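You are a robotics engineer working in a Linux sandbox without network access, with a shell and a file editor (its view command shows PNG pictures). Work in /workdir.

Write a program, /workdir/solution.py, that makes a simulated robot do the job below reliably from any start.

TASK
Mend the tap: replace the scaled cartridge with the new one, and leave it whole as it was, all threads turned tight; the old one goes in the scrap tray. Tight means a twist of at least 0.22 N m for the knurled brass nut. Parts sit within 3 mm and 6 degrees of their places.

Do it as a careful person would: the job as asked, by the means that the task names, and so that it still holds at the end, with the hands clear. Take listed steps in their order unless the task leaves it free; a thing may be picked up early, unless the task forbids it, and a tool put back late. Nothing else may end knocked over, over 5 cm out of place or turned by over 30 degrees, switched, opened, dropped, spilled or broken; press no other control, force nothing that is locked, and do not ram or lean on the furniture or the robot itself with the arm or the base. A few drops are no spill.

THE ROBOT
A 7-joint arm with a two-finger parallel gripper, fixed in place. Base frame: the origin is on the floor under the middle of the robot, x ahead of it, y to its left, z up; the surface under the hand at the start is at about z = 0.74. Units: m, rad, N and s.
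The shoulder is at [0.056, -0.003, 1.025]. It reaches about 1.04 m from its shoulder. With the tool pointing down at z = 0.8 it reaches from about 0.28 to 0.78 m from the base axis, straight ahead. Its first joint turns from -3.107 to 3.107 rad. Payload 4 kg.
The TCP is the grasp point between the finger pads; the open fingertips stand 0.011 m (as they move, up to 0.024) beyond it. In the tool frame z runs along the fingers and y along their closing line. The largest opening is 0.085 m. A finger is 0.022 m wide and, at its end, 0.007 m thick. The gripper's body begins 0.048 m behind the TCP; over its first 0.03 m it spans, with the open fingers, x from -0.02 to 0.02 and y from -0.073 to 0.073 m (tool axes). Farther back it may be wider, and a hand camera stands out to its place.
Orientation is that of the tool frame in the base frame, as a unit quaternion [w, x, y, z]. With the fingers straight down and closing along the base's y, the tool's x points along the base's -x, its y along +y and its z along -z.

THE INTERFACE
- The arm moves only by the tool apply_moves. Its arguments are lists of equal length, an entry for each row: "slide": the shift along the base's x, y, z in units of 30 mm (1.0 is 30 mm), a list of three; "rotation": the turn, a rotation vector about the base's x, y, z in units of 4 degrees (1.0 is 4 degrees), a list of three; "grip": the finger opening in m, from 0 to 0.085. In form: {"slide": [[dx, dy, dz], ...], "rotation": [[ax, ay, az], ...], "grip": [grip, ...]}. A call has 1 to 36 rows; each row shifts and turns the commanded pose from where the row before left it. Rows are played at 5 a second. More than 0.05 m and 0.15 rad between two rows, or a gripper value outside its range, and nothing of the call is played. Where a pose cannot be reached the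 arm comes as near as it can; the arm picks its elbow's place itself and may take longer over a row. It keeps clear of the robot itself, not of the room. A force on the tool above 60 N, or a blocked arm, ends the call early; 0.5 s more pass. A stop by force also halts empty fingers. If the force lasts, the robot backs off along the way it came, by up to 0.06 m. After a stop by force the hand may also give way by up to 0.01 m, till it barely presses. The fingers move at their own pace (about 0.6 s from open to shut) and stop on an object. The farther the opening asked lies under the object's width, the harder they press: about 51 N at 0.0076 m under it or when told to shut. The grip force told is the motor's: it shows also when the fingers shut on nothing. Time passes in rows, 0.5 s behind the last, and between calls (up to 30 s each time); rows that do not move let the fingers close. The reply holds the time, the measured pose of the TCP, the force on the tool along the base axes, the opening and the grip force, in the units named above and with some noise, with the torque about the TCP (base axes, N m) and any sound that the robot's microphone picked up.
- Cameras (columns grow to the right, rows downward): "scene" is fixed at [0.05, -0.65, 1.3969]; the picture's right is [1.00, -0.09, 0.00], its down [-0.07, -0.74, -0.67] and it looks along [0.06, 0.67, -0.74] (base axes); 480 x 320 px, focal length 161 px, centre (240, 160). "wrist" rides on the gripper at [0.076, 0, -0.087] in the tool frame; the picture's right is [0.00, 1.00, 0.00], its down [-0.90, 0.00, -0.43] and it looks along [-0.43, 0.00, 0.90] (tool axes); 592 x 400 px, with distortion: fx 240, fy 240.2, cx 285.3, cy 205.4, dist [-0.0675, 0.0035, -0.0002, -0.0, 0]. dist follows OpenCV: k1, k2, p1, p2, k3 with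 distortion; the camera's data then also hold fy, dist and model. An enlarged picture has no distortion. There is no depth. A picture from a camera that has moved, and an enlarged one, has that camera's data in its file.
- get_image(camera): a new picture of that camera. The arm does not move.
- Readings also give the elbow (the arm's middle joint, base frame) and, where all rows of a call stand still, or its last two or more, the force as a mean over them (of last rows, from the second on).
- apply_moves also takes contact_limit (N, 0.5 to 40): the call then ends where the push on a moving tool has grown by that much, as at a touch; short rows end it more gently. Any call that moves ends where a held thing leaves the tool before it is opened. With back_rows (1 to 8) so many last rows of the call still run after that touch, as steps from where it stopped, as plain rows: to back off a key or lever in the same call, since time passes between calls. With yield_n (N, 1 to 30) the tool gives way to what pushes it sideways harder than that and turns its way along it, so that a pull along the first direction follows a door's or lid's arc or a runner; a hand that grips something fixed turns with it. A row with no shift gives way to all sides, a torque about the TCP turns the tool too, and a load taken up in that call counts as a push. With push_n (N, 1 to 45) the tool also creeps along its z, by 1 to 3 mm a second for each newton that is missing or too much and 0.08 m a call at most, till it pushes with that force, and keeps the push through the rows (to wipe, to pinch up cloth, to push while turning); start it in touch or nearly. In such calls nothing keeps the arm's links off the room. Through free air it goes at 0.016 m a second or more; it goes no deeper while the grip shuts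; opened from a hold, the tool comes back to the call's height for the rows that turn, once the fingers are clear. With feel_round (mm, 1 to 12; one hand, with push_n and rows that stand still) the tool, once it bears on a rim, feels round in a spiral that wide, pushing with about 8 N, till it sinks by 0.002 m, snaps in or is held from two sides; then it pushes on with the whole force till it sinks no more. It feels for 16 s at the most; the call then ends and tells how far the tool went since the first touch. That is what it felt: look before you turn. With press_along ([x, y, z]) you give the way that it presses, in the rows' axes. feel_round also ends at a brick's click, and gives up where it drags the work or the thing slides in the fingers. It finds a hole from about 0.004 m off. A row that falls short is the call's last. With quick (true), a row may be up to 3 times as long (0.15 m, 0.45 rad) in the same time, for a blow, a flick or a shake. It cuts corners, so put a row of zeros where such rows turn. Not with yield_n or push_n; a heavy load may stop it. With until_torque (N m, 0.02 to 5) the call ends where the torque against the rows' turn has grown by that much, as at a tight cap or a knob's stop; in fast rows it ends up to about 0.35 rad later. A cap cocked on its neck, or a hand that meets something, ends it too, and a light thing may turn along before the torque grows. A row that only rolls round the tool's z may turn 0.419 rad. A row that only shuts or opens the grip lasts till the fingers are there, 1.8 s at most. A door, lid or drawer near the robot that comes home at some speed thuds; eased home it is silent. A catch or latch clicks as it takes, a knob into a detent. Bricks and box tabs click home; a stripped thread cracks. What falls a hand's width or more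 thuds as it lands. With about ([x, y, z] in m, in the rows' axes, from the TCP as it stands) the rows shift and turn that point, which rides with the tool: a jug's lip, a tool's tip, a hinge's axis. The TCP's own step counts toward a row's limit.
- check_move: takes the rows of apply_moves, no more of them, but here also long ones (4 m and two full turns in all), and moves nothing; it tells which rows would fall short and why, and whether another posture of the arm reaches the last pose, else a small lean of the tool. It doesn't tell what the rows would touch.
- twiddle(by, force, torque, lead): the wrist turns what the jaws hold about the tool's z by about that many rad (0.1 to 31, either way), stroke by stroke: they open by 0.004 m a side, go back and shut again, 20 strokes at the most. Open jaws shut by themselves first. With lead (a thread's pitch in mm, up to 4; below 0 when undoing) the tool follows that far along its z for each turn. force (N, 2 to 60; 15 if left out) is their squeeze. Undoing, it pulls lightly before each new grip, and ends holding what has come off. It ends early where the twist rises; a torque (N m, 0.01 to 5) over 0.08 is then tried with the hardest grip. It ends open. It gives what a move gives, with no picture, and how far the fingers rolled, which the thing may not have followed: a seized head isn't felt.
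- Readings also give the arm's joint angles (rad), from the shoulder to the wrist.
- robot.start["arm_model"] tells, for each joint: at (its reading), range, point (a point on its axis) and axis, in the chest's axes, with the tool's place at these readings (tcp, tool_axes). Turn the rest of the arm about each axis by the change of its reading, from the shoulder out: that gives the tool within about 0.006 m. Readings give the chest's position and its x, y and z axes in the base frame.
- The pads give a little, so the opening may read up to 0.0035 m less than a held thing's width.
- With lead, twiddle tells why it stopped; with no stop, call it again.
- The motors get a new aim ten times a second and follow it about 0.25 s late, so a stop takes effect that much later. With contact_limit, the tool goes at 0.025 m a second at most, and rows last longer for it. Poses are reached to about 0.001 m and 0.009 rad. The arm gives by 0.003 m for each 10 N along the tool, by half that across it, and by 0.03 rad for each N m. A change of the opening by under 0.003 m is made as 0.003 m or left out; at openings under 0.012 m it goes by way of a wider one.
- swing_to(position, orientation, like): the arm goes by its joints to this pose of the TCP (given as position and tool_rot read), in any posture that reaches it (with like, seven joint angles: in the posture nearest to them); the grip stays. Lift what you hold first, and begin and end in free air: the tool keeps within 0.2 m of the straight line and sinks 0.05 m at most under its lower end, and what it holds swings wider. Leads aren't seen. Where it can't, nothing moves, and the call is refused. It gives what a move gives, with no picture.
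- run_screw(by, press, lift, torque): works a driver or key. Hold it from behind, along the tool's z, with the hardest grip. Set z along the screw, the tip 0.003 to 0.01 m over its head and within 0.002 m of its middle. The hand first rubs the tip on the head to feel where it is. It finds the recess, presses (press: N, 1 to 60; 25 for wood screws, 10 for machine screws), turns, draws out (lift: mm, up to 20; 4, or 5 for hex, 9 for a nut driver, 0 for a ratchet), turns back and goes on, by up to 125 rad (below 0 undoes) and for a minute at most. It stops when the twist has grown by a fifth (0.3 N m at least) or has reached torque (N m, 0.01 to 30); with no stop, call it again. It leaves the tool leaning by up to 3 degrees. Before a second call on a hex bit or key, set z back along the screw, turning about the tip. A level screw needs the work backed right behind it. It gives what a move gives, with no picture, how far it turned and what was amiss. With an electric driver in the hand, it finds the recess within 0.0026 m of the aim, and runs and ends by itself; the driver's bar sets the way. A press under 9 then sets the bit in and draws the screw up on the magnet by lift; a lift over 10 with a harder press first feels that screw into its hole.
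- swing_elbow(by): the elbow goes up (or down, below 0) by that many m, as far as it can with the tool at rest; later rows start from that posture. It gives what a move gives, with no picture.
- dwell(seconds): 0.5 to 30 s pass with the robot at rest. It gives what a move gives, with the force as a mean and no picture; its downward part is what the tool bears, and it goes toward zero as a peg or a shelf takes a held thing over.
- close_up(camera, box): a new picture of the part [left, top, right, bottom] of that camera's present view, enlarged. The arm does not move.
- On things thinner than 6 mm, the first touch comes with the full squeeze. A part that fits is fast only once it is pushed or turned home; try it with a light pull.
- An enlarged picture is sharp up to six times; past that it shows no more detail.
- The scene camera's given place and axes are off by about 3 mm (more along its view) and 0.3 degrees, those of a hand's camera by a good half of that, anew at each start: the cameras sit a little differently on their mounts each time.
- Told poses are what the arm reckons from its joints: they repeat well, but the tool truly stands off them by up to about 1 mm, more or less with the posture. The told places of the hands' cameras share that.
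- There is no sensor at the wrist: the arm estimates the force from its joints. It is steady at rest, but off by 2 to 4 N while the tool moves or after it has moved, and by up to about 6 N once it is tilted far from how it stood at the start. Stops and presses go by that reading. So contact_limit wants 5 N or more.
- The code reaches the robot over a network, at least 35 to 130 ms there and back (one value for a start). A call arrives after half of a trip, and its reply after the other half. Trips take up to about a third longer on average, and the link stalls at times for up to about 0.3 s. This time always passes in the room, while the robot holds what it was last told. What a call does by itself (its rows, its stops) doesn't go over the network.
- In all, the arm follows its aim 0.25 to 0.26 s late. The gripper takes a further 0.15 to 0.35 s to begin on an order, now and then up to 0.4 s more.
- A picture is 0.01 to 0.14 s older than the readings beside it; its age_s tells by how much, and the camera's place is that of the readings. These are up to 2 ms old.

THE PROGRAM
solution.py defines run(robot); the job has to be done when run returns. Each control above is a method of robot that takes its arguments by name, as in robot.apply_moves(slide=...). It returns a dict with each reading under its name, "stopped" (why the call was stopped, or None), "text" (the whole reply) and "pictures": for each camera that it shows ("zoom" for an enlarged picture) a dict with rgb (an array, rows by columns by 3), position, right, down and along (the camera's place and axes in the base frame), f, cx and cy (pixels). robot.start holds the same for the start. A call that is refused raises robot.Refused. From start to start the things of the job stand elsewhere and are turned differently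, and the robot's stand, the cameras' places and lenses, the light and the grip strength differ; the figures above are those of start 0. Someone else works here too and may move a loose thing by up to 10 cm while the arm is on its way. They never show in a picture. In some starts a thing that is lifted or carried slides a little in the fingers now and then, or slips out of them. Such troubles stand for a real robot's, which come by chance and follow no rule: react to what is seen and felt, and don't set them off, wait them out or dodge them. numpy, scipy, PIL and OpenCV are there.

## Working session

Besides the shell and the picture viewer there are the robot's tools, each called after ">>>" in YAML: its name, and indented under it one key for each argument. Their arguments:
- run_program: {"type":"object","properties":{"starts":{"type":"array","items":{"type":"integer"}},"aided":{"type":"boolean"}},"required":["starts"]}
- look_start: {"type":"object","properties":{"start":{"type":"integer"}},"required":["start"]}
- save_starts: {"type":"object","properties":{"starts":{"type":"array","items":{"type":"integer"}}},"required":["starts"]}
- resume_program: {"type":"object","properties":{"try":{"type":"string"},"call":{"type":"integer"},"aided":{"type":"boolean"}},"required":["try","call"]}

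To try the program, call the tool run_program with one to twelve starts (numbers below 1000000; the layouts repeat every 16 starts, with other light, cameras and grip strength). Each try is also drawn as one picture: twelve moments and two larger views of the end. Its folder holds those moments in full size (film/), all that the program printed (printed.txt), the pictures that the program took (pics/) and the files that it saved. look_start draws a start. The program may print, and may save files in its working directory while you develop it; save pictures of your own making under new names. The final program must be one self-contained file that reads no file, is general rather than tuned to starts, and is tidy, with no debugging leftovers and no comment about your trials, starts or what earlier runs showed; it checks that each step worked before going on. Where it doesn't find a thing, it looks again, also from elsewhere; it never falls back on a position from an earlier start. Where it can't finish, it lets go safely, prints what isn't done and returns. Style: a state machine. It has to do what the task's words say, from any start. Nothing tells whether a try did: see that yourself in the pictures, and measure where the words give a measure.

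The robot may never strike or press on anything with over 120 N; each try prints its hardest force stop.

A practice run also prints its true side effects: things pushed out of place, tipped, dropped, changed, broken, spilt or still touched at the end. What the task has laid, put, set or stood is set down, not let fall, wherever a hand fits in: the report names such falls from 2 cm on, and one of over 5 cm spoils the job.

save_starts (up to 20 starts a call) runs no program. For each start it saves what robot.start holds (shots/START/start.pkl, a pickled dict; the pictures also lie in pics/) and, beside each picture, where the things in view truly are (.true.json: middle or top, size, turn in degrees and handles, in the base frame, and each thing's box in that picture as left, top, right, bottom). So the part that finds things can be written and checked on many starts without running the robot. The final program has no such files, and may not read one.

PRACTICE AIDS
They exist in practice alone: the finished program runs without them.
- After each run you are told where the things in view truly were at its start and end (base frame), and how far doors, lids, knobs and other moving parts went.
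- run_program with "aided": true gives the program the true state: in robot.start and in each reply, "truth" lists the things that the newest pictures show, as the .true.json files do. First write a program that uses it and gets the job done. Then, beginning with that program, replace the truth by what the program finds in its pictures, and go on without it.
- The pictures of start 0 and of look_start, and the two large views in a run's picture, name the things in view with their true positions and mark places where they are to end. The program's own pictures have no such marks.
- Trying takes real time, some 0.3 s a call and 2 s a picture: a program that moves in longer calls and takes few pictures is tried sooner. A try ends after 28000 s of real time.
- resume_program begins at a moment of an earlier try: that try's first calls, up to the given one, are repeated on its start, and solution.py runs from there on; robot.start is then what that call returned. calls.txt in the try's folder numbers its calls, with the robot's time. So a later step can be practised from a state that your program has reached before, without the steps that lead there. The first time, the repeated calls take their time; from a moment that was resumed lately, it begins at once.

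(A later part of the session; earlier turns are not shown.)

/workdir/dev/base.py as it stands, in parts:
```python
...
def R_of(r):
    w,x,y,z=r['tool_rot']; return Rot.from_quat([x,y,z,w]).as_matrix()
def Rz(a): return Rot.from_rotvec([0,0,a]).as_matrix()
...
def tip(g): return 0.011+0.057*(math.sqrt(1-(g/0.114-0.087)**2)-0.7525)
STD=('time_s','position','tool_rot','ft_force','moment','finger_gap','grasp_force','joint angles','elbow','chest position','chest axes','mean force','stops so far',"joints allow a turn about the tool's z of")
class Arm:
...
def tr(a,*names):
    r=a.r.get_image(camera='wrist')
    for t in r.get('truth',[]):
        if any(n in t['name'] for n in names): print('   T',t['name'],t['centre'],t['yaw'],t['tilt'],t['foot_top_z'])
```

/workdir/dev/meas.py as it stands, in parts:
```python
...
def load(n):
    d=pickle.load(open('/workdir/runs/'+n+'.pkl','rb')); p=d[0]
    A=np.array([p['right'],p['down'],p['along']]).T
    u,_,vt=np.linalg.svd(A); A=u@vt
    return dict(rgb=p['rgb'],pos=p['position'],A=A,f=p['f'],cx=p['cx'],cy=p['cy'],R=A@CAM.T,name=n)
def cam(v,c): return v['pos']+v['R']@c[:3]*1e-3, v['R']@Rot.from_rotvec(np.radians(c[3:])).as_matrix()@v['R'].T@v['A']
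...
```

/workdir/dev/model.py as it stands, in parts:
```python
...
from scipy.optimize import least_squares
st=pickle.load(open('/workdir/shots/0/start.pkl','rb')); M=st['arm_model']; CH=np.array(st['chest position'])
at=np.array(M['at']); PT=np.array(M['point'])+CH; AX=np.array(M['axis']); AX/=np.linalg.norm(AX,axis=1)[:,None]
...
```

View /workdir/pics/m.png

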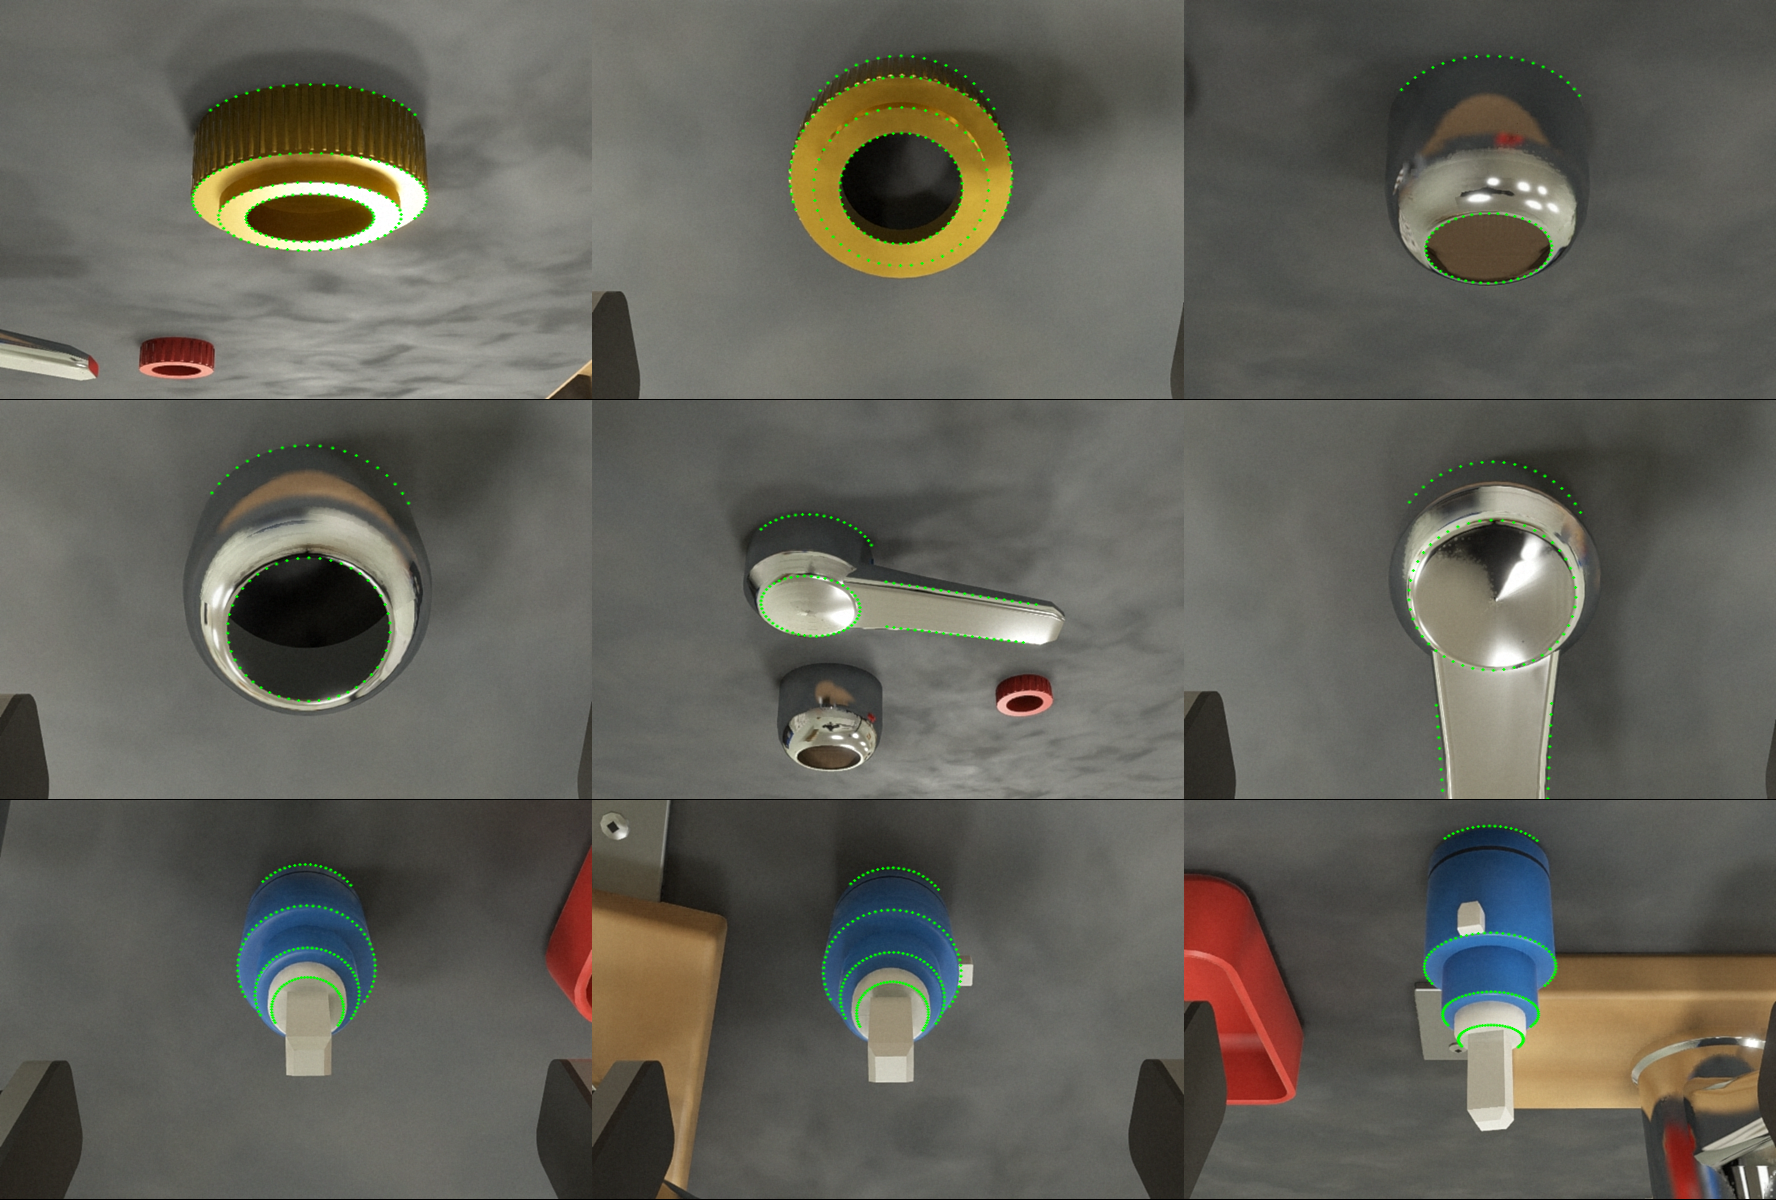

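```bash
mkdir -p /workdir/src; cd /workdir; cat > src/a_geom.py <<'E'
"""Mend a mixer tap: strip it, swap the cartridge, and build it up again.

The hand camera finds each part by fitting an edge model of it, on the bench and again in the
fingers. The job is a state machine (class Job); each state checks its result and names the next.
Units are m, rad and N, except in the part drawings, which are in mm.
"""
import math
from dataclasses import dataclass, field

import cv2
import numpy as np
from scipy import ndimage
from scipy.spatial.transform import Rotation

MM = 0.001
DEG = math.pi / 180
BENCH = 0.74            # height of the work surface
WIDE_OPEN = 0.085
UP = np.array([0.0, 0.0, 1.0])


class Trouble(Exception):
    """A step has not worked."""


class Dropped(Trouble):
    """The held part has left the fingers."""


# ---------------------------------------------------------------------------- geometry

def turn(vector):
    return Rotation.from_rotvec(vector).as_matrix()


def heading(yaw):
    return np.array([math.cos(yaw), math.sin(yaw), 0.0])


def wrap(angle):
    return (angle + math.pi) % (2 * math.pi) - math.pi


def flat(vector):
    """Length of a vector as seen from above."""
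    return math.hypot(vector[0], vector[1])


def at_height(point, z):
    return np.array([point[0], point[1], z])


def frame(origin, axes=np.eye(3)):
    pose = np.eye(4)
    pose[:3, :3], pose[:3, 3] = axes, origin
    return pose


def upright(origin, yaw=0.0):
    return frame(origin, turn(UP * yaw))


def carry(pose, points):
    """Points taken from a pose's own frame into the frame that the pose is given in."""
    return np.asarray(points) @ pose[:3, :3].T + pose[:3, 3]


def yaw_of(pose):
    return math.atan2(pose[1, 0], pose[0, 0])


def tilt_of(pose):
    return math.acos(np.clip(pose[2, 2], -1, 1))


def hand_axes(yaw, lean=0.0):
    """Tool axes with a level closing line. The camera faces along yaw; with a positive lean the
    fingers point the other way, and the camera is on top."""
    return turn(UP * yaw) @ turn([0, lean, 0]) @ np.diag([-1.0, 1.0, -1.0])


def fingertip(gap):
    """How far the fingertips stand beyond the TCP; they swing forward as they close."""
    return 0.057 * math.sqrt(1 - (gap / 0.114 - 0.087) ** 2) - 0.0319

E
cat > src/b_arm.py <<'E'

# ---------------------------------------------------------------------------- the arm

class Arm:
    """Moves the hand to poses given as position, yaw and lean, and keeps track of the aim."""

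    def __init__(self, robot):
        self.robot = robot
        self.reading = robot.start
        self.opening = WIDE_OPEN
        self.sounds = ""
        model = robot.start["arm_model"]
        joints = np.array(model["point"]) + robot.start["chest position"]
        self.shoulder = at_height(joints[0], joints[1][2])
        self.span = np.linalg.norm(joints[3] - joints[1]) + np.linalg.norm(joints[5] - joints[3])
        self.hand_length = np.linalg.norm(np.subtract(model["tcp"], model["point"][5]))
        self.aim = self.pose

    @property
    def pose(self):
        w, x, y, z = self.reading["tool_rot"]
        return frame(self.reading["position"], Rotation.from_quat([x, y, z, w]).as_matrix())

    @property
    def position(self):
        return np.array(self.reading["position"])

    @property
    def force(self):
        return np.array(self.reading["ft_force"])

    @property
    def gap(self):
        return self.reading["finger_gap"]

    def angles(self, pose=None):
        """Yaw and lean of a pose near the present one, the yaw unwound as the wrist stands."""
        pose = self.pose if pose is None else pose
        yaw = math.atan2(-pose[0, 1], pose[1, 1])
        lean = math.atan2(-pose[:3, 2] @ heading(yaw), -pose[2, 2])
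        wound = self.inward(pose[:3, 3]) + self.reading["joint angles"][6]
        return wound + wrap(yaw - wound), lean

    def inward(self, point):
        """The yaw at which the camera faces the robot, and the wrist is in mid-range."""
        return math.atan2(point[1] - self.shoulder[1], point[0] - self.shoulder[0]) + math.pi

    def radius(self, point):
        return flat(np.asarray(point)[:2] - self.shoulder[:2])

    def reaches(self, point, yaw, lean=0.0, spare=0.008):
        wrist = point - self.hand_length * hand_axes(yaw, lean)[:, 2]
        return (np.linalg.norm(wrist - self.shoulder) < self.span - spare
                and self.radius(wrist) > 0.22 and abs(wrap(yaw - self.inward(point))) < 160 * DEG)

    def call(self, control, **arguments):
        """Runs one of the robot's own routines, which leaves the aim where the hand is."""
        self.take(getattr(self.robot, control)(**arguments))
        self.aim = self.pose
        return self.reading["text"]

    def take(self, reading):
        self.reading = reading
        self.sounds += "".join(s for s in reading["text"].splitlines() if s.startswith("heard"))

    def play(self, poses, **options):
        """Sends the aim through these poses, one a row. Tells whether all rows ran."""
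        for first in range(0, len(poses), 36):
            path = [self.aim] + poses[first:first + 36]
            steps = list(zip(path, path[1:]))
            self.take(self.robot.apply_moves(
                slide=[((b[:3, 3] - a[:3, 3]) / 0.03).tolist() for a, b in steps],
                rotation=[(Rotation.from_matrix(b[:3, :3] @ a[:3, :3].T).as_rotvec()
                           / (4 * DEG)).tolist() for a, b in steps],
                grip=[self.opening] * len(steps), **options))
            text = self.reading["text"]
            if not self.reading["stopped"] and "out of reach" not in text:
                self.aim = path[-1]
                continue
            way = path[-1][:3, 3] - path[0][:3, 3]
            if "on the row's line" in text and np.linalg.norm(way) > 0:
                share = (self.position - path[0][:3, 3]) @ way / (way @ way)
                self.aim = frame(path[0][:3, 3] + share * way, path[0][:3, :3])
            else:
                self.aim = self.pose
            if "left the tool" in text:
                raise Dropped("the part has slipped out of the fingers")
            return False
        return True

    def shift(self, way, step=0.002, rest=0, **options):
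        """Shifts the aim in a straight line, whatever the hand is up against."""
        rows = max(1, math.ceil(np.linalg.norm(way) / step))
        poses = [frame(np.multiply(way, (k + 1) / rows)) @ self.aim for k in range(rows)]
        return self.play(poses + poses[-1:] * rest, **options)

    def move(self, point, yaw=None, lean=None, step=0.03, **options):
        """Moves through free air, and makes sure that the hand has arrived."""
        for _ in range(3):
            start, (yaw0, lean0) = self.aim[:3, 3], self.angles(self.aim)
            yaw = yaw0 if yaw is None else self.inward(point) + wrap(yaw - self.inward(point))
            lean = lean0 if lean is None else lean
            rows = max(1, math.ceil(np.linalg.norm(point - start) / step),
                       math.ceil((abs(yaw - yaw0) + abs(lean - lean0)) / 0.12))
            ran = self.play([frame(start + s * (point - start),
                                   hand_axes(yaw0 + s * (yaw - yaw0), lean0 + s * (lean - lean0)))
                             for s in np.arange(1, rows + 1) / rows], **options)
            if not ran and "force" in (self.reading["stopped"] or ""):
                raise Trouble("the hand has met something")
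            askew = Rotation.from_matrix(self.pose[:3, :3] @ hand_axes(yaw, lean).T).magnitude()
            if np.linalg.norm(self.position - point) < 3 * MM and askew < 1.5 * DEG:
                return
            self.aim = self.pose
        raise Trouble("the hand cannot get to where it has to go")

    def settle(self, goal, point=np.zeros(3), within=0.3 * MM):
        """Trims the aim till a point that rides with the tool stands at the goal."""
        for _ in range(5):
            miss = goal - carry(self.pose, point)
            if flat(miss) < within and abs(miss[2]) < 2.5 * within:
                return
            self.shift(0.8 * miss, rest=1)

    def fingers(self, opening):
        self.opening = opening
        self.shift(np.zeros(3), rest=1)

    def touch_down(self, depth):
        """Lowers the hand till it bears on something; tells whether it did."""
        return not self.shift(-UP * depth, contact_limit=6)

    def unload(self):
        """Takes the aim back to where the hand is, so that it neither pushes nor pulls."""
        self.shift(self.position - self.aim[:3, 3], step=0.004)

E
cat > src/c_parts.py <<'E'

# ---------------------------------------------------------------------------- the parts

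@dataclass(eq=False)
class Part:
    """A part as drawn (mm, z up from its foot, x to its key or handle), and where it is now."""
    name: str
    colour: str
    profile: list       # (z, inner radius, outer radius) of its turned body
    circles: list       # (radius, z) of its round edges
    width: float        # between the pads
    hold: float         # height of the fingertips as they hold it
    seat: float         # height of its foot over the bench when it is fitted
    lines: list = field(default_factory=list)    # straight edges, by their ends
    barrels: list = field(default_factory=list)  # (radius, z from, z to) of plain round walls
    handle: float = 0.0                          # how far a handle stands out along x
    keyed: bool = False                          # it has a key and is held by its square stem
    pose: np.ndarray = None

    @property
    def height(self):
        return self.profile[-1][0] * MM

    @property
    def radius(self):
        return max(outer for _, _, outer in self.profile) * MM

    def contains(self, points):
        z, inner, outer = np.array(self.profile, float).T * MM
        r, h = np.hypot(points[..., 0], points[..., 1]), points[..., 2]
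        skin = 0.3 * MM
        return ((h > skin) & (h < z[-1] - skin) & (r > np.interp(h, z, inner) + skin)
                & (r < np.minimum(np.interp(h, z, outer), np.interp(h + skin, z, outer)) - skin))

    def edges(self, eye):
        """Points and tangents of the edges that show from a place in the part's own frame."""
        pieces = [circle(*c) for c in self.circles] + [segment(*ends) for ends in self.lines]
        for r, z0, z1 in self.barrels:
            if flat(eye) > 1.5 * r * MM:
                for side in (-1, 1):
                    rim = r * heading(math.atan2(eye[1], eye[0])
                                      + side * math.acos(r * MM / flat(eye)))
                    pieces.append(segment(at_height(rim, z0), at_height(rim, z1)))
        points, tangents = (np.vstack(column) for column in zip(*pieces))
        shown = ~self.contains(sight_lines(points, eye)).any(axis=1)
        return points[shown], tangents[shown]


def circle(r, z):
    a = np.linspace(0, 2 * math.pi, int(20 + 2 * r), endpoint=False)
    return (np.c_[r * np.cos(a), r * np.sin(a), np.full_like(a, z)] * MM,
            np.c_[-np.sin(a), np.cos(a), 0 * a])


def segment(a, b):
    a, b = np.array(a, float), np.array(b, float)
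    length = np.linalg.norm(b - a)
    count = int(3 + length / 4)
    share = (np.arange(count)[:, None] + 0.7) / (count + 0.4)
    return (a + share * (b - a)) * MM, np.tile((b - a) / length, (count, 1))


def mirrored(lines):
    return lines + [tuple((x, -y, z) for x, y, z in ends) for ends in lines]


def sight_lines(points, eye):
    """Samples along the way from each point to the eye."""
    way = eye - points
    way /= np.linalg.norm(way, axis=1, keepdims=True)
    return points[:, None] + way[:, None] * np.geomspace(1, 90, 36)[:, None] * MM


def cartridge(name, colour):
    return Part(name, colour, width=9, hold=58, seat=68, keyed=True,
                profile=[(0, -1, 17.5), (35.6, -1, 17.5), (35.7, -1, 12.3), (49.5, -1, 12.3),
                         (49.6, -1, 9), (55.8, -1, 9), (55.9, -1, 5.5), (78, -1, 5.5)],
                circles=[(17.4, 0.3), (17.4, 35.4), (12.2, 49.3), (9, 49.8)],
                barrels=[(17.5, 6, 34)],
                lines=[((20.5, -2.5, 31), (20.5, 2.5, 31))]
                + mirrored([((18, 2.5, 31), (20.5, 2.5, 31))]))


def tap_parts():
    """The parts in the order in which they come off, and the new cartridge."""
    lever = Part("lever", "chrome", width=46.6, hold=1.5, seat=130, handle=90 * MM,
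                 profile=[(0, -1, 23.5), (14, -1, 23.5), (21.8, -1, 17.8)],
                 circles=[(17.8, 21.8), (23.5, 0)], barrels=[(23.5, 1, 13)],
                 lines=mirrored([((25, 13.3, 20.5), (82, 11.4, 30.5))]))
    dome = Part("dome", "chrome", width=54, hold=3.5, seat=88,
                profile=[(0, 25, 27), (21, 25, 27), (30, 22, 24.5), (38.3, 16, 17.5)],
                circles=[(16, 38.3), (27, 0)], barrels=[(27, 1, 20)])
    ring = Part("limit ring", "red", width=28, hold=1.5, seat=118,
                profile=[(0, 9.5, 14), (9, 9.5, 14)],
                circles=[(9.5, 9), (13.9, 9), (9.5, 0), (14, 0)])
    nut = Part("nut", "brass", width=48.6, hold=2, seat=92.3,
               profile=[(0, 21.5, 24.5), (12, 21.5, 24.5), (12.1, 13.2, 24.5), (14.3, 13.2, 24.5),
                        (14.4, 13.2, 19), (18, 13.2, 19)],
               circles=[(13.2, 18), (19, 18), (24.5, 14.3), (24.6, 0)])
    return (lever, dome, ring, nut, cartridge("old cartridge", "scale"),
            cartridge("new cartridge", "blue"))


BLOCK_TOP = 15.5
BLOCK = Part("block", "wood", width=0, hold=0, seat=0, circles=[],
             profile=[(0, -1, 0), (14, -1, 0), (15, -1, 29), (163, -1, 29)],
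             lines=mirrored([((-49.9, 74.7, BLOCK_TOP), (49.9, 74.7, BLOCK_TOP)),
                             ((-29.6, 109.6, 3), (29.6, 109.6, 3))]
                            + [((s * 49.9, 30, BLOCK_TOP), (s * 49.9, 74.7, BLOCK_TOP))
                               for s in (-1, 1)]
                            + [((s * 29.6, 83, 3), (s * 29.6, 109.6, 3)) for s in (-1, 1)]))
SPOUT_LENGTH, SPOUT_TOP = 0.125, 0.10
NECK_TOP = 0.10
TRAY_SIZE, TRAY_FLOOR, TRAY_RIM = np.array([0.132, 0.102]), 0.004, 0.03
THREAD_PITCH = 1.5

E
cat > src/d_vision.py <<'E'

# ---------------------------------------------------------------------------- seeing

def nudged(delta, about):
    """The motion by a shift and a rotation vector that are given in the frame `about`."""
    return about @ frame(delta[:3], turn(delta[3:])) @ np.linalg.inv(about)


def colour_mask(rgb, colour):
    r, g, b = np.moveaxis(np.asarray(rgb, np.float32) + 1, -1, 0)
    high, low = np.maximum(np.maximum(r, g), b), np.minimum(np.minimum(r, g), b)
    return {
        "blue": lambda: (r < 0.58 * b) & (g < 0.85 * b) & (b > 30),
        "red": lambda: (np.maximum(g, b) < 0.55 * r) & (r > 45),
        "wood": lambda: (g > 0.6 * r) & (g < 0.9 * r) & (b > 0.28 * r) & (b < 0.7 * r) & (r > 85),
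        "brass": lambda: (g > 0.55 * r) & (g < 1.02 * r) & (b < 0.62 * g) & (r > 35),
        "scale": lambda: (g > 0.8 * r) & (b > 0.55 * r) & (b < 0.88 * r) & (r > 60),
        "chrome": lambda: low > 0.6 * high,
        "grey": lambda: (low > 0.72 * high) & (high > 28),
    }[colour]()


class View:
    """A picture with its camera; for the hand camera also the hand's pose and opening."""

    def __init__(self, picture, tool=None, gap=None, mount=np.zeros(6)):
        self.picture, self.tool, self.gap = picture, tool, gap
        axes = np.array([picture["right"], picture["down"], picture["along"]]).T
        self.told = frame(picture["position"], Rotation.from_matrix(axes).as_matrix())
        self.rgb = picture["rgb"].astype(np.float32)
        self.remount(mount)

    def remount(self, mount):
        """Corrects the camera's told place by a shift and a turn in its own axes."""
        self.camera = self.told @ frame(mount[:3], turn(mount[3:]))
        self.eye = self.camera[:3, 3]

    def project(self, points):
        local = (points - self.eye) @ self.camera[:3, :3]
        depth = np.maximum(local[..., 2], 0.01)
        x, y = local[..., 0] / depth, local[..., 1] / depth
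        p = self.picture
        if p.get("dist") is not None:
            k1, k2, p1, p2, k3 = p["dist"]
            r2 = np.minimum(x * x + y * y, 3.0)
            gain = 1 + r2 * (k1 + r2 * (k2 + r2 * k3))
            x, y = (x * gain + 2 * p1 * x * y + p2 * (r2 + 2 * x * x),
                    y * gain + 2 * p2 * x * y + p1 * (r2 + 2 * y * y))
        return np.stack([p["cx"] + p["f"] * x, p["cy"] + p.get("fy", p["f"]) * y], -1) - 0.5

    def scale(self, point):
        """Pixels to a mm at that point."""
        return self.picture["f"] * MM / ((point - self.eye) @ self.camera[:3, 2])

    def frames(self, pixels):
        rows, columns = self.rgb.shape[:2]
        return ((pixels > 1) & (pixels < [columns - 2, rows - 2])).all(axis=-1)

    def hand_hides(self, points):
        if self.tool is None:
            return np.zeros(len(points), bool)
        to_tool = np.linalg.inv(self.tool)
        eye, local = carry(to_tool, self.eye), carry(to_tool, points)
        hidden = np.zeros(len(points), bool)
        tip, half = fingertip(self.gap), self.gap / 2 + 0.3 * MM
        for low, high in (((-0.0115, half, -0.05), (0.0115, half + 0.009, tip + 0.5 * MM)),
                          ((-0.018, half + 0.002, -0.05), (0.018, half + 0.022, tip - 0.022)),
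                          ((-0.02, half + 0.002, -0.08), (0.02, 0.075, tip - 0.04)),
                          ((-0.038, 0, -0.15), (0.021, 0.045, -0.046))):
            for side in ((1, 1, 1), (1, -1, 1)):
                way = (local - eye) * side + 1e-9
                a, b = (low - eye * side) / way, (high - eye * side) / way
                enter, leave = np.minimum(a, b).max(axis=1), np.maximum(a, b).min(axis=1)
                hidden |= (enter < leave) & (enter < 1) & (leave > 0)
        return hidden

    def shows(self, points):
        return self.frames(self.project(points)) & ~self.hand_hides(points)

    def colours(self, points):
        return sample(self.rgb, self.project(points))

    def outline(self, part, pose):
        """The part's edge points and tangents (in its own frame) that this view shows."""
        points, tangents = part.edges(carry(np.linalg.inv(pose), self.eye))
        shown = self.shows(carry(pose, points))
        return points[shown], tangents[shown]

    def normals(self, points, tangents):
        pixels = self.project(points)
        along = self.project(points + tangents * 0.2 * MM) - pixels
        along /= np.linalg.norm(along, axis=-1, keepdims=True) + 1e-9
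        return pixels, along[..., ::-1] * [-1, 1]

    def score(self, outline, poses, blur):
        """For each pose, how well the outline lies on edges of the picture (0 to 1).
        blur is in mm at the part."""
        points, tangents = outline
        if len(points) < 8:
            return np.zeros(len(poses))
        sigma = max(0.8, blur * self.scale(poses[0][:3, 3]))
        soft = cv2.GaussianBlur(self.rgb, (0, 0), sigma)
        gx, gy = (cv2.Sobel(soft, -1, *order) * sigma / 8 for order in ((1, 0), (0, 1)))
        tensor = np.stack([(gx * gx).mean(-1), (gx * gy).mean(-1), (gy * gy).mean(-1)], -1)
        scores = []
        for batch in np.array_split(poses, 1 + len(poses) // 1500):
            axes = batch[:, :3, :3].transpose(0, 2, 1)
            pixels, n = self.normals(points @ axes + batch[:, None, :3, 3], tangents @ axes)
            xx, xy, yy = np.moveaxis(sample(tensor, pixels), -1, 0)
            across = xx * n[..., 0] ** 2 + 2 * xy * n[..., 0] * n[..., 1] + yy * n[..., 1] ** 2
            edge = np.sqrt(np.abs(across)) - 1.5 * np.sqrt(np.abs(xx + yy - across))
            edge = np.maximum(edge, 0) * self.frames(pixels)
            scores.append((edge / (edge + 5)).mean(axis=1))
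        return np.concatenate(scores)

    def nearest_edges(self, points, tangents, window):
        """The edge next to each outline point, looked for `window` mm across the outline."""
        pixels, normal = self.normals(points, tangents)
        window = max(1.5, window * self.scale(points.mean(axis=0)))
        offsets = np.arange(-window - 1.5, window + 1.51, 0.25)
        line = pixels[:, None] + offsets[:, None] * normal[:, None]
        along = (normal[:, ::-1] * [1, -1])[:, None]
        soft = cv2.GaussianBlur(self.rgb, (0, 0), 0.8)
        profile = sum(sample(soft, line + k * along) for k in (-3, -1.5, 0, 1.5, 3)) / 5
        slope = np.linalg.norm(profile[:, 8:] - profile[:, :-8], axis=-1)
        offsets = offsets[4:-4]
        peaks = slope == ndimage.maximum_filter1d(slope, 7, axis=1)
        peaks[:, [0, -1]] = False
        weight = peaks * np.sqrt(slope) * np.exp(-(offsets / window) ** 2)
        best = weight.argmax(axis=1)
        strength = (slope * peaks)[np.arange(len(best)), best]
        trust = np.clip((strength - 5) / 15, 0, 1)
        return pixels + normal * offsets[best][:, None], normal, trust


def sample(image, pixels):
    """The image's values at pixels given in an array of any shape."""
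    listed = np.asarray(pixels, np.float32).reshape(-1, 2)
    grid = np.pad(listed, ((0, -len(listed) % 1024), (0, 0))).reshape(-1, 1024, 2)
    values = cv2.remap(image, grid, None, cv2.INTER_LINEAR, borderMode=cv2.BORDER_REPLICATE)
    return values.reshape(-1, 3)[:len(listed)].reshape(*pixels.shape[:-1], 3)


def fit_edges(views, part, place, freedom, windows=(1.2, 0.8, 0.5, 0.4, 0.4)):
    """Pulls a part's outline onto the edges in the views. place(parameters) gives the part's pose;
    freedom tells how far each parameter is likely to be from zero. Gives the parameters and the
    share of the outline that ends up on an edge."""
    x, share = np.zeros(len(freedom)), 0.0
    for window in windows:
        pose = place(x * freedom)
        seen = []
        for view in views:
            points, tangents = view.outline(part, pose)
            if len(points) >= 8:
                found = view.nearest_edges(carry(pose, points), tangents @ pose[:3, :3].T, window)
                seen.append((view, points, *found, view.scale(pose[:3, 3])))
        if not seen:
            return x * freedom, 0.0

        def misses(y):
            moved = place(y * freedom)
            return np.concatenate([((view.project(carry(moved, points)) - edge) * normal).sum(1)
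                                   / scale for view, points, edge, normal, _, scale in seen])

        trust = np.concatenate([entry[4] for entry in seen])
        for _ in range(3):
            miss = misses(x)
            slopes = np.stack([(misses(x + 1e-3 * e) - miss) / 1e-3 for e in np.eye(len(x))], 1)
            weight = trust / (1 + (miss / (0.4 * window)) ** 2) / 0.4 ** 2
            x = x - np.linalg.solve(slopes.T @ (slopes * weight[:, None]) + np.eye(len(x)),
                                    slopes.T @ (weight * miss) + x)
        share = float(np.mean((np.abs(misses(x)) < 0.75 * window) & (trust > 0.15)))
    place(x * freedom)
    return x * freedom, share


def refine(views, part, pose, freedom, about=None, **options):
    """Fits a pose that is already nearly right; freedom is in mm and degrees in the frame about."""
    about = frame(pose[:3, 3]) if about is None else about
    delta, share = fit_edges(views, part, lambda d: nudged(d, about) @ pose,
                             np.multiply(freedom, [MM] * 3 + [DEG] * 3), **options)
    return nudged(delta, about) @ pose, share


def pose_grid(pose, about, *ranges):
    """All poses from shifts (mm) and turns (degrees) in the frame about; a range is (most, step)."""
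    axes = [np.arange(-(most // step), most // step + 1) * step for most, step in ranges]
    deltas = np.stack(np.meshgrid(*axes, indexing="ij"), -1).reshape(-1, 6)
    motions = np.tile(np.eye(4), (len(deltas), 1, 1))
    motions[:, :3, :3], motions[:, :3, 3] = turn(deltas[:, 3:] * DEG), deltas[:, :3] * MM
    return about @ motions @ np.linalg.inv(about) @ pose


def best_poses(poses, scores, count, apart=2.5 * MM):
    """The best poses that lie apart from each other."""
    scores, chosen = scores.copy(), []
    while len(chosen) < count and scores.max() > 0:
        chosen.append(poses[scores.argmax()])
        scores[np.linalg.norm(poses[:, :3, 3] - chosen[-1][:3, 3], axis=1) < apart] = 0
    return chosen


FIXED = (0, 1)


class Plan:
    """A view redrawn from above, on a level square of the given height."""
    CELL = 0.002

    def __init__(self, view, centre, half, z):
        self.corner = at_height(centre, z) - [half, half, 0]
        count = int(2 * half / self.CELL)
        self.points = self.point(np.stack(np.meshgrid(np.arange(count), np.arange(count)), -1))
        self.rgb = view.colours(self.points)
        self.seen = view.shows(self.points.reshape(-1, 3)).reshape(count, count)
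        grey = self.seen & colour_mask(self.rgb, "grey")
        light = cv2.GaussianBlur(self.rgb.mean(axis=-1), (0, 0), 0.8)
        self.light = light / (np.median(light[grey]) if grey.any() else 1)
        self.bench = grey & (self.light > 0.45) & (self.light < 1.75)

    def point(self, cell):
        cell = np.asarray(cell, float)
        return self.corner + np.concatenate([cell, 0 * cell[..., :1]], -1) * self.CELL

    def blobs(self, mask, smallest, largest, bridge=0.006):
        """Patches of the mask with the bench round them, as (middle, sides, yaw of the long side)."""
        size = 2 * int(bridge / self.CELL / 2) + 1
        disc = cv2.getStructuringElement(cv2.MORPH_ELLIPSE, (size, size))
        mask = cv2.morphologyEx((mask & self.seen).astype(np.uint8), cv2.MORPH_CLOSE, disc)
        found = []
        for contour in cv2.findContours(mask, cv2.RETR_EXTERNAL, cv2.CHAIN_APPROX_NONE)[0]:
            middle, sides, angle = cv2.minAreaRect(contour)
            sides = (np.array(sides) + 1) * self.CELL
            if sides.min() < smallest or sides.max() > largest:
                continue
            body = cv2.fillConvexPoly(np.zeros_like(mask), cv2.convexHull(contour), 1)
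            near, far = (cv2.dilate(body, np.ones((n, n), np.uint8)) > 0 for n in (7, 19))
            if (self.bench & far & ~near).sum() > 0.3 * (far & ~near).sum():
                found.append((self.point(middle), np.sort(sides)[::-1],
                              (angle + 90 * (sides[1] > sides[0])) * DEG))
        return sorted(found, key=lambda blob: -blob[1].prod())

E
cat > dev/t1.py <<'E'
import sys,pickle,json
src=''.join(open('/workdir/src/'+n).read() for n in ('a_geom.py','b_arm.py','c_parts.py','d_vision.py')); exec(src)
ims=[]
for s in range(16):
    st=pickle.load(open(f'/workdir/shots/{s}/start.pkl','rb')); tr={t['name']:t for t in json.load(open(f'/workdir/shots/{s}/pics/000_wrist.true.json'))['things']}
    class R: start=st
    a=Arm(R); line=f'{s:2d}'
    for cam in ('wrist','scene'):
        v=View(st['pictures'][cam],*((a.pose,a.gap) if cam=='wrist' else ()))
        for col,z,lo,hi,br,key in (('wood',.0155,.06,.2,.05,tr['chrome dome']['centre']),('red',.02,.07,.19,.01,tr['scrap tray']['top']),('blue',.025,.018,.09,.01,tr['new cartridge']['centre'])):
            p=Plan(v,a.shoulder,0.95,BENCH+z); b=p.blobs(colour_mask(p.rgb,col),lo,hi,br)
            line+=' | '+col[0]+' '+','.join('%.0f(%.0fx%.0f)'%(flat(m-key)*1e3,*(sd*1e3)) for m,sd,y in b)
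        line+=' ||'
    print(line, st['pictures']['scene'].get('dist'))
E
python3 dev/t1.py
```

```text
 0 | w 4(155x128) | r 6(146x124) | b 10(40x37) || | w 8(157x105) | r 4(149x117) | b 7(35x33) || None
 1 | w 8(156x114) | r 7(145x128) | b 13(64x34) || | w 198(174x96),1(156x106) | r 4(148x119) | b 9(52x36) || None
 2 | w 3(155x109),403(153x70) | r 0(156x125) | b 7(59x36) || | w 230(150x119),2(153x101) | r 1(145x117) | b  || None
 3 | w 4(156x155),246(165x67) | r 7(150x125) | b 4(62x38) || | w 232(152x114),4(153x104) | r 6(148x115) | b 7(33x30) || None
 4 | w 5(155x121) | r 4(153x124) | b 6(36x35) || | w 18(154x150) | r 3(145x118) | b 7(40x32) || None
 5 | w 230(162x126),2(155x115) | r 4(156x121) | b 9(46x37) || | w 225(153x119),1(161x109) | r 4(146x114) | b 11(61x35) || None
 6 | w 6(153x115) | r 6(158x126) | b 7(39x37) || | w 7(159x105),232(160x63) | r 6(148x118) | b 21(49x30) || None
 7 | w 4(150x114) | r 5(148x121) | b 5(40x36) || | w 233(148x111),5(148x100) | r 3(143x115) | b 8(40x37) || None
 8 | w 9(152x145),398(166x113),213(163x76) | r 4(150x126) | b 11(55x36) || | w 229(152x118),3(158x105) | r 1(145x117) | b 6(33x32) || None
 9 | w 4(162x114) | r  | b  || | w 11(156x110) | r 8(148x118) | b  || None
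10 | w 5(156x121),257(179x97) | r 4(150x124) | b 3(37x35) || | w 9(176x107) | r 3(149x122) | b 10(46x31) || None
11 | w 4(153x121) | r 1(153x124) | b 5(44x39) || | w 229(156x119),7(160x108) | r 4(150x116) | b 12(40x33) || None
12 | w 3(182x156),208(165x79) | r 3(153x119) | b 7(44x36) || | w 223(153x122),3(160x109) | r 5(146x115) | b 9(30x25) || None
13 | w 36(197x159),224(173x90) | r 3(147x129) | b 8(55x36) || | w 249(175x95),5(153x104) | r 2(146x114) | b  || None
14 | w 10(150x107),248(172x81) | r 7(148x125) | b 12(52x38) || | w 229(153x121),4(156x107) | r 4(146x117) | b 9(28x22) || None
15 | w 8(156x109) | r 62(126x77) | b 12(61x39) || | w 10(146x102) | r 8(145x114) | b 15(41x31) || None
```

```bash
cd /workdir; ls; cat src/a_geom.py src/b_arm.py
```

```text
dev
pics
runs
shots
solution.py
src
start0
"""Mend a mixer tap: strip it, swap the cartridge, and build it up again.

The hand camera finds each part by fitting an edge model of it, on the bench and again in the
fingers. The job is a state machine (class Job); each state checks its result and names the next.
Units are m, rad and N, except in the part drawings, which are in mm.
"""
import math
from dataclasses import dataclass, field

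import cv2
import numpy as np
from scipy import ndimage
from scipy.spatial.transform import Rotation

MM = 0.001
DEG = math.pi / 180
BENCH = 0.74            # height of the work surface
WIDE_OPEN = 0.085
UP = np.array([0.0, 0.0, 1.0])


class Trouble(Exception):
    """A step has not worked."""


class Dropped(Trouble):
    """The held part has left the fingers."""


# ---------------------------------------------------------------------------- geometry

def turn(vector):
    return Rotation.from_rotvec(vector).as_matrix()


def heading(yaw):
    return np.array([math.cos(yaw), math.sin(yaw), 0.0])


def wrap(angle):
    return (angle + math.pi) % (2 * math.pi) - math.pi


def flat(vector):
    """Length of a vector as seen from above."""
    return math.hypot(vector[0], vector[1])


def at_height(point, z):
    return np.array([point[0], point[1], z])


def frame(origin, axes=np.eye(3)):
    pose = np.eye(4)
    pose[:3, :3], pose[:3, 3] = axes, origin
    return pose


def upright(origin, yaw=0.0):
    return frame(origin, turn(UP * yaw))


def carry(pose, points):
    """Points taken from a pose's own frame into the frame that the pose is given in."""
    return np.asarray(points) @ pose[:3, :3].T + pose[:3, 3]


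def yaw_of(pose):
    return math.atan2(pose[1, 0], pose[0, 0])


def tilt_of(pose):
    return math.acos(np.clip(pose[2, 2], -1, 1))


def hand_axes(yaw, lean=0.0):
    """Tool axes with a level closing line. The camera faces along yaw; with a positive lean the
    fingers point the other way, and the camera is on top."""
    return turn(UP * yaw) @ turn([0, lean, 0]) @ np.diag([-1.0, 1.0, -1.0])


def fingertip(gap):
    """How far the fingertips stand beyond the TCP; they swing forward as they close."""
    return 0.057 * math.sqrt(1 - (gap / 0.114 - 0.087) ** 2) - 0.0319


# ---------------------------------------------------------------------------- the arm

class Arm:
    """Moves the hand to poses given as position, yaw and lean, and keeps track of the aim."""

    def __init__(self, robot):
        self.robot = robot
        self.reading = robot.start
        self.opening = WIDE_OPEN
        self.sounds = ""
        model = robot.start["arm_model"]
        joints = np.array(model["point"]) + robot.start["chest position"]
        self.shoulder = at_height(joints[0], joints[1][2])
        self.span = np.linalg.norm(joints[3] - joints[1]) + np.linalg.norm(joints[5] - joints[3])
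        self.hand_length = np.linalg.norm(np.subtract(model["tcp"], model["point"][5]))
        self.aim = self.pose

    @property
    def pose(self):
        w, x, y, z = self.reading["tool_rot"]
        return frame(self.reading["position"], Rotation.from_quat([x, y, z, w]).as_matrix())

    @property
    def position(self):
        return np.array(self.reading["position"])

    @property
    def force(self):
        return np.array(self.reading["ft_force"])

    @property
    def gap(self):
        return self.reading["finger_gap"]

    def angles(self, pose=None):
        """Yaw and lean of a pose near the present one, the yaw unwound as the wrist stands."""
        pose = self.pose if pose is None else pose
        yaw = math.atan2(-pose[0, 1], pose[1, 1])
        lean = math.atan2(-pose[:3, 2] @ heading(yaw), -pose[2, 2])
        wound = self.inward(pose[:3, 3]) + self.reading["joint angles"][6]
        return wound + wrap(yaw - wound), lean

    def inward(self, point):
        """The yaw at which the camera faces the robot, and the wrist is in mid-range."""
        return math.atan2(point[1] - self.shoulder[1], point[0] - self.shoulder[0]) + math.pi

    def radius(self, point):
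        return flat(np.asarray(point)[:2] - self.shoulder[:2])

    def reaches(self, point, yaw, lean=0.0, spare=0.008):
        wrist = point - self.hand_length * hand_axes(yaw, lean)[:, 2]
        return (np.linalg.norm(wrist - self.shoulder) < self.span - spare
                and self.radius(wrist) > 0.22 and abs(wrap(yaw - self.inward(point))) < 160 * DEG)

    def call(self, control, **arguments):
        """Runs one of the robot's own routines, which leaves the aim where the hand is."""
        self.take(getattr(self.robot, control)(**arguments))
        self.aim = self.pose
        return self.reading["text"]

    def take(self, reading):
        self.reading = reading
        self.sounds += "".join(s for s in reading["text"].splitlines() if s.startswith("heard"))

    def play(self, poses, **options):
        """Sends the aim through these poses, one a row. Tells whether all rows ran."""
        for first in range(0, len(poses), 36):
            path = [self.aim] + poses[first:first + 36]
            steps = list(zip(path, path[1:]))
            self.take(self.robot.apply_moves(
                slide=[((b[:3, 3] - a[:3, 3]) / 0.03).tolist() for a, b in steps],
                rotation=[(Rotation.from_matrix(b[:3, :3] @ a[:3, :3].T).as_rotvec()
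                           / (4 * DEG)).tolist() for a, b in steps],
                grip=[self.opening] * len(steps), **options))
            text = self.reading["text"]
            if not self.reading["stopped"] and "out of reach" not in text:
                self.aim = path[-1]
                continue
            way = path[-1][:3, 3] - path[0][:3, 3]
            if "on the row's line" in text and np.linalg.norm(way) > 0:
                share = (self.position - path[0][:3, 3]) @ way / (way @ way)
                self.aim = frame(path[0][:3, 3] + share * way, path[0][:3, :3])
            else:
                self.aim = self.pose
            if "left the tool" in text:
                raise Dropped("the part has slipped out of the fingers")
            return False
        return True

    def shift(self, way, step=0.002, rest=0, **options):
        """Shifts the aim in a straight line, whatever the hand is up against."""
        rows = max(1, math.ceil(np.linalg.norm(way) / step))
        poses = [frame(np.multiply(way, (k + 1) / rows)) @ self.aim for k in range(rows)]
        return self.play(poses + poses[-1:] * rest, **options)

    def move(self, point, yaw=None, lean=None, step=0.03, **options):
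        """Moves through free air, and makes sure that the hand has arrived."""
        for _ in range(3):
            start, (yaw0, lean0) = self.aim[:3, 3], self.angles(self.aim)
            yaw = yaw0 if yaw is None else self.inward(point) + wrap(yaw - self.inward(point))
            lean = lean0 if lean is None else lean
            rows = max(1, math.ceil(np.linalg.norm(point - start) / step),
                       math.ceil((abs(yaw - yaw0) + abs(lean - lean0)) / 0.12))
            ran = self.play([frame(start + s * (point - start),
                                   hand_axes(yaw0 + s * (yaw - yaw0), lean0 + s * (lean - lean0)))
                             for s in np.arange(1, rows + 1) / rows], **options)
            if not ran and "force" in (self.reading["stopped"] or ""):
                raise Trouble("the hand has met something")
            askew = Rotation.from_matrix(self.pose[:3, :3] @ hand_axes(yaw, lean).T).magnitude()
            if np.linalg.norm(self.position - point) < 3 * MM and askew < 1.5 * DEG:
                return
            self.aim = self.pose
        raise Trouble("the hand cannot get to where it has to go")

    def settle(self, goal, point=np.zeros(3), within=0.3 * MM):
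        """Trims the aim till a point that rides with the tool stands at the goal."""
        for _ in range(5):
            miss = goal - carry(self.pose, point)
            if flat(miss) < within and abs(miss[2]) < 2.5 * within:
                return
            self.shift(0.8 * miss, rest=1)

    def fingers(self, opening):
        self.opening = opening
        self.shift(np.zeros(3), rest=1)

    def touch_down(self, depth):
        """Lowers the hand till it bears on something; tells whether it did."""
        return not self.shift(-UP * depth, contact_limit=6)

    def unload(self):
        """Takes the aim back to where the hand is, so that it neither pushes nor pulls."""
        self.shift(self.position - self.aim[:3, 3], step=0.004)
```

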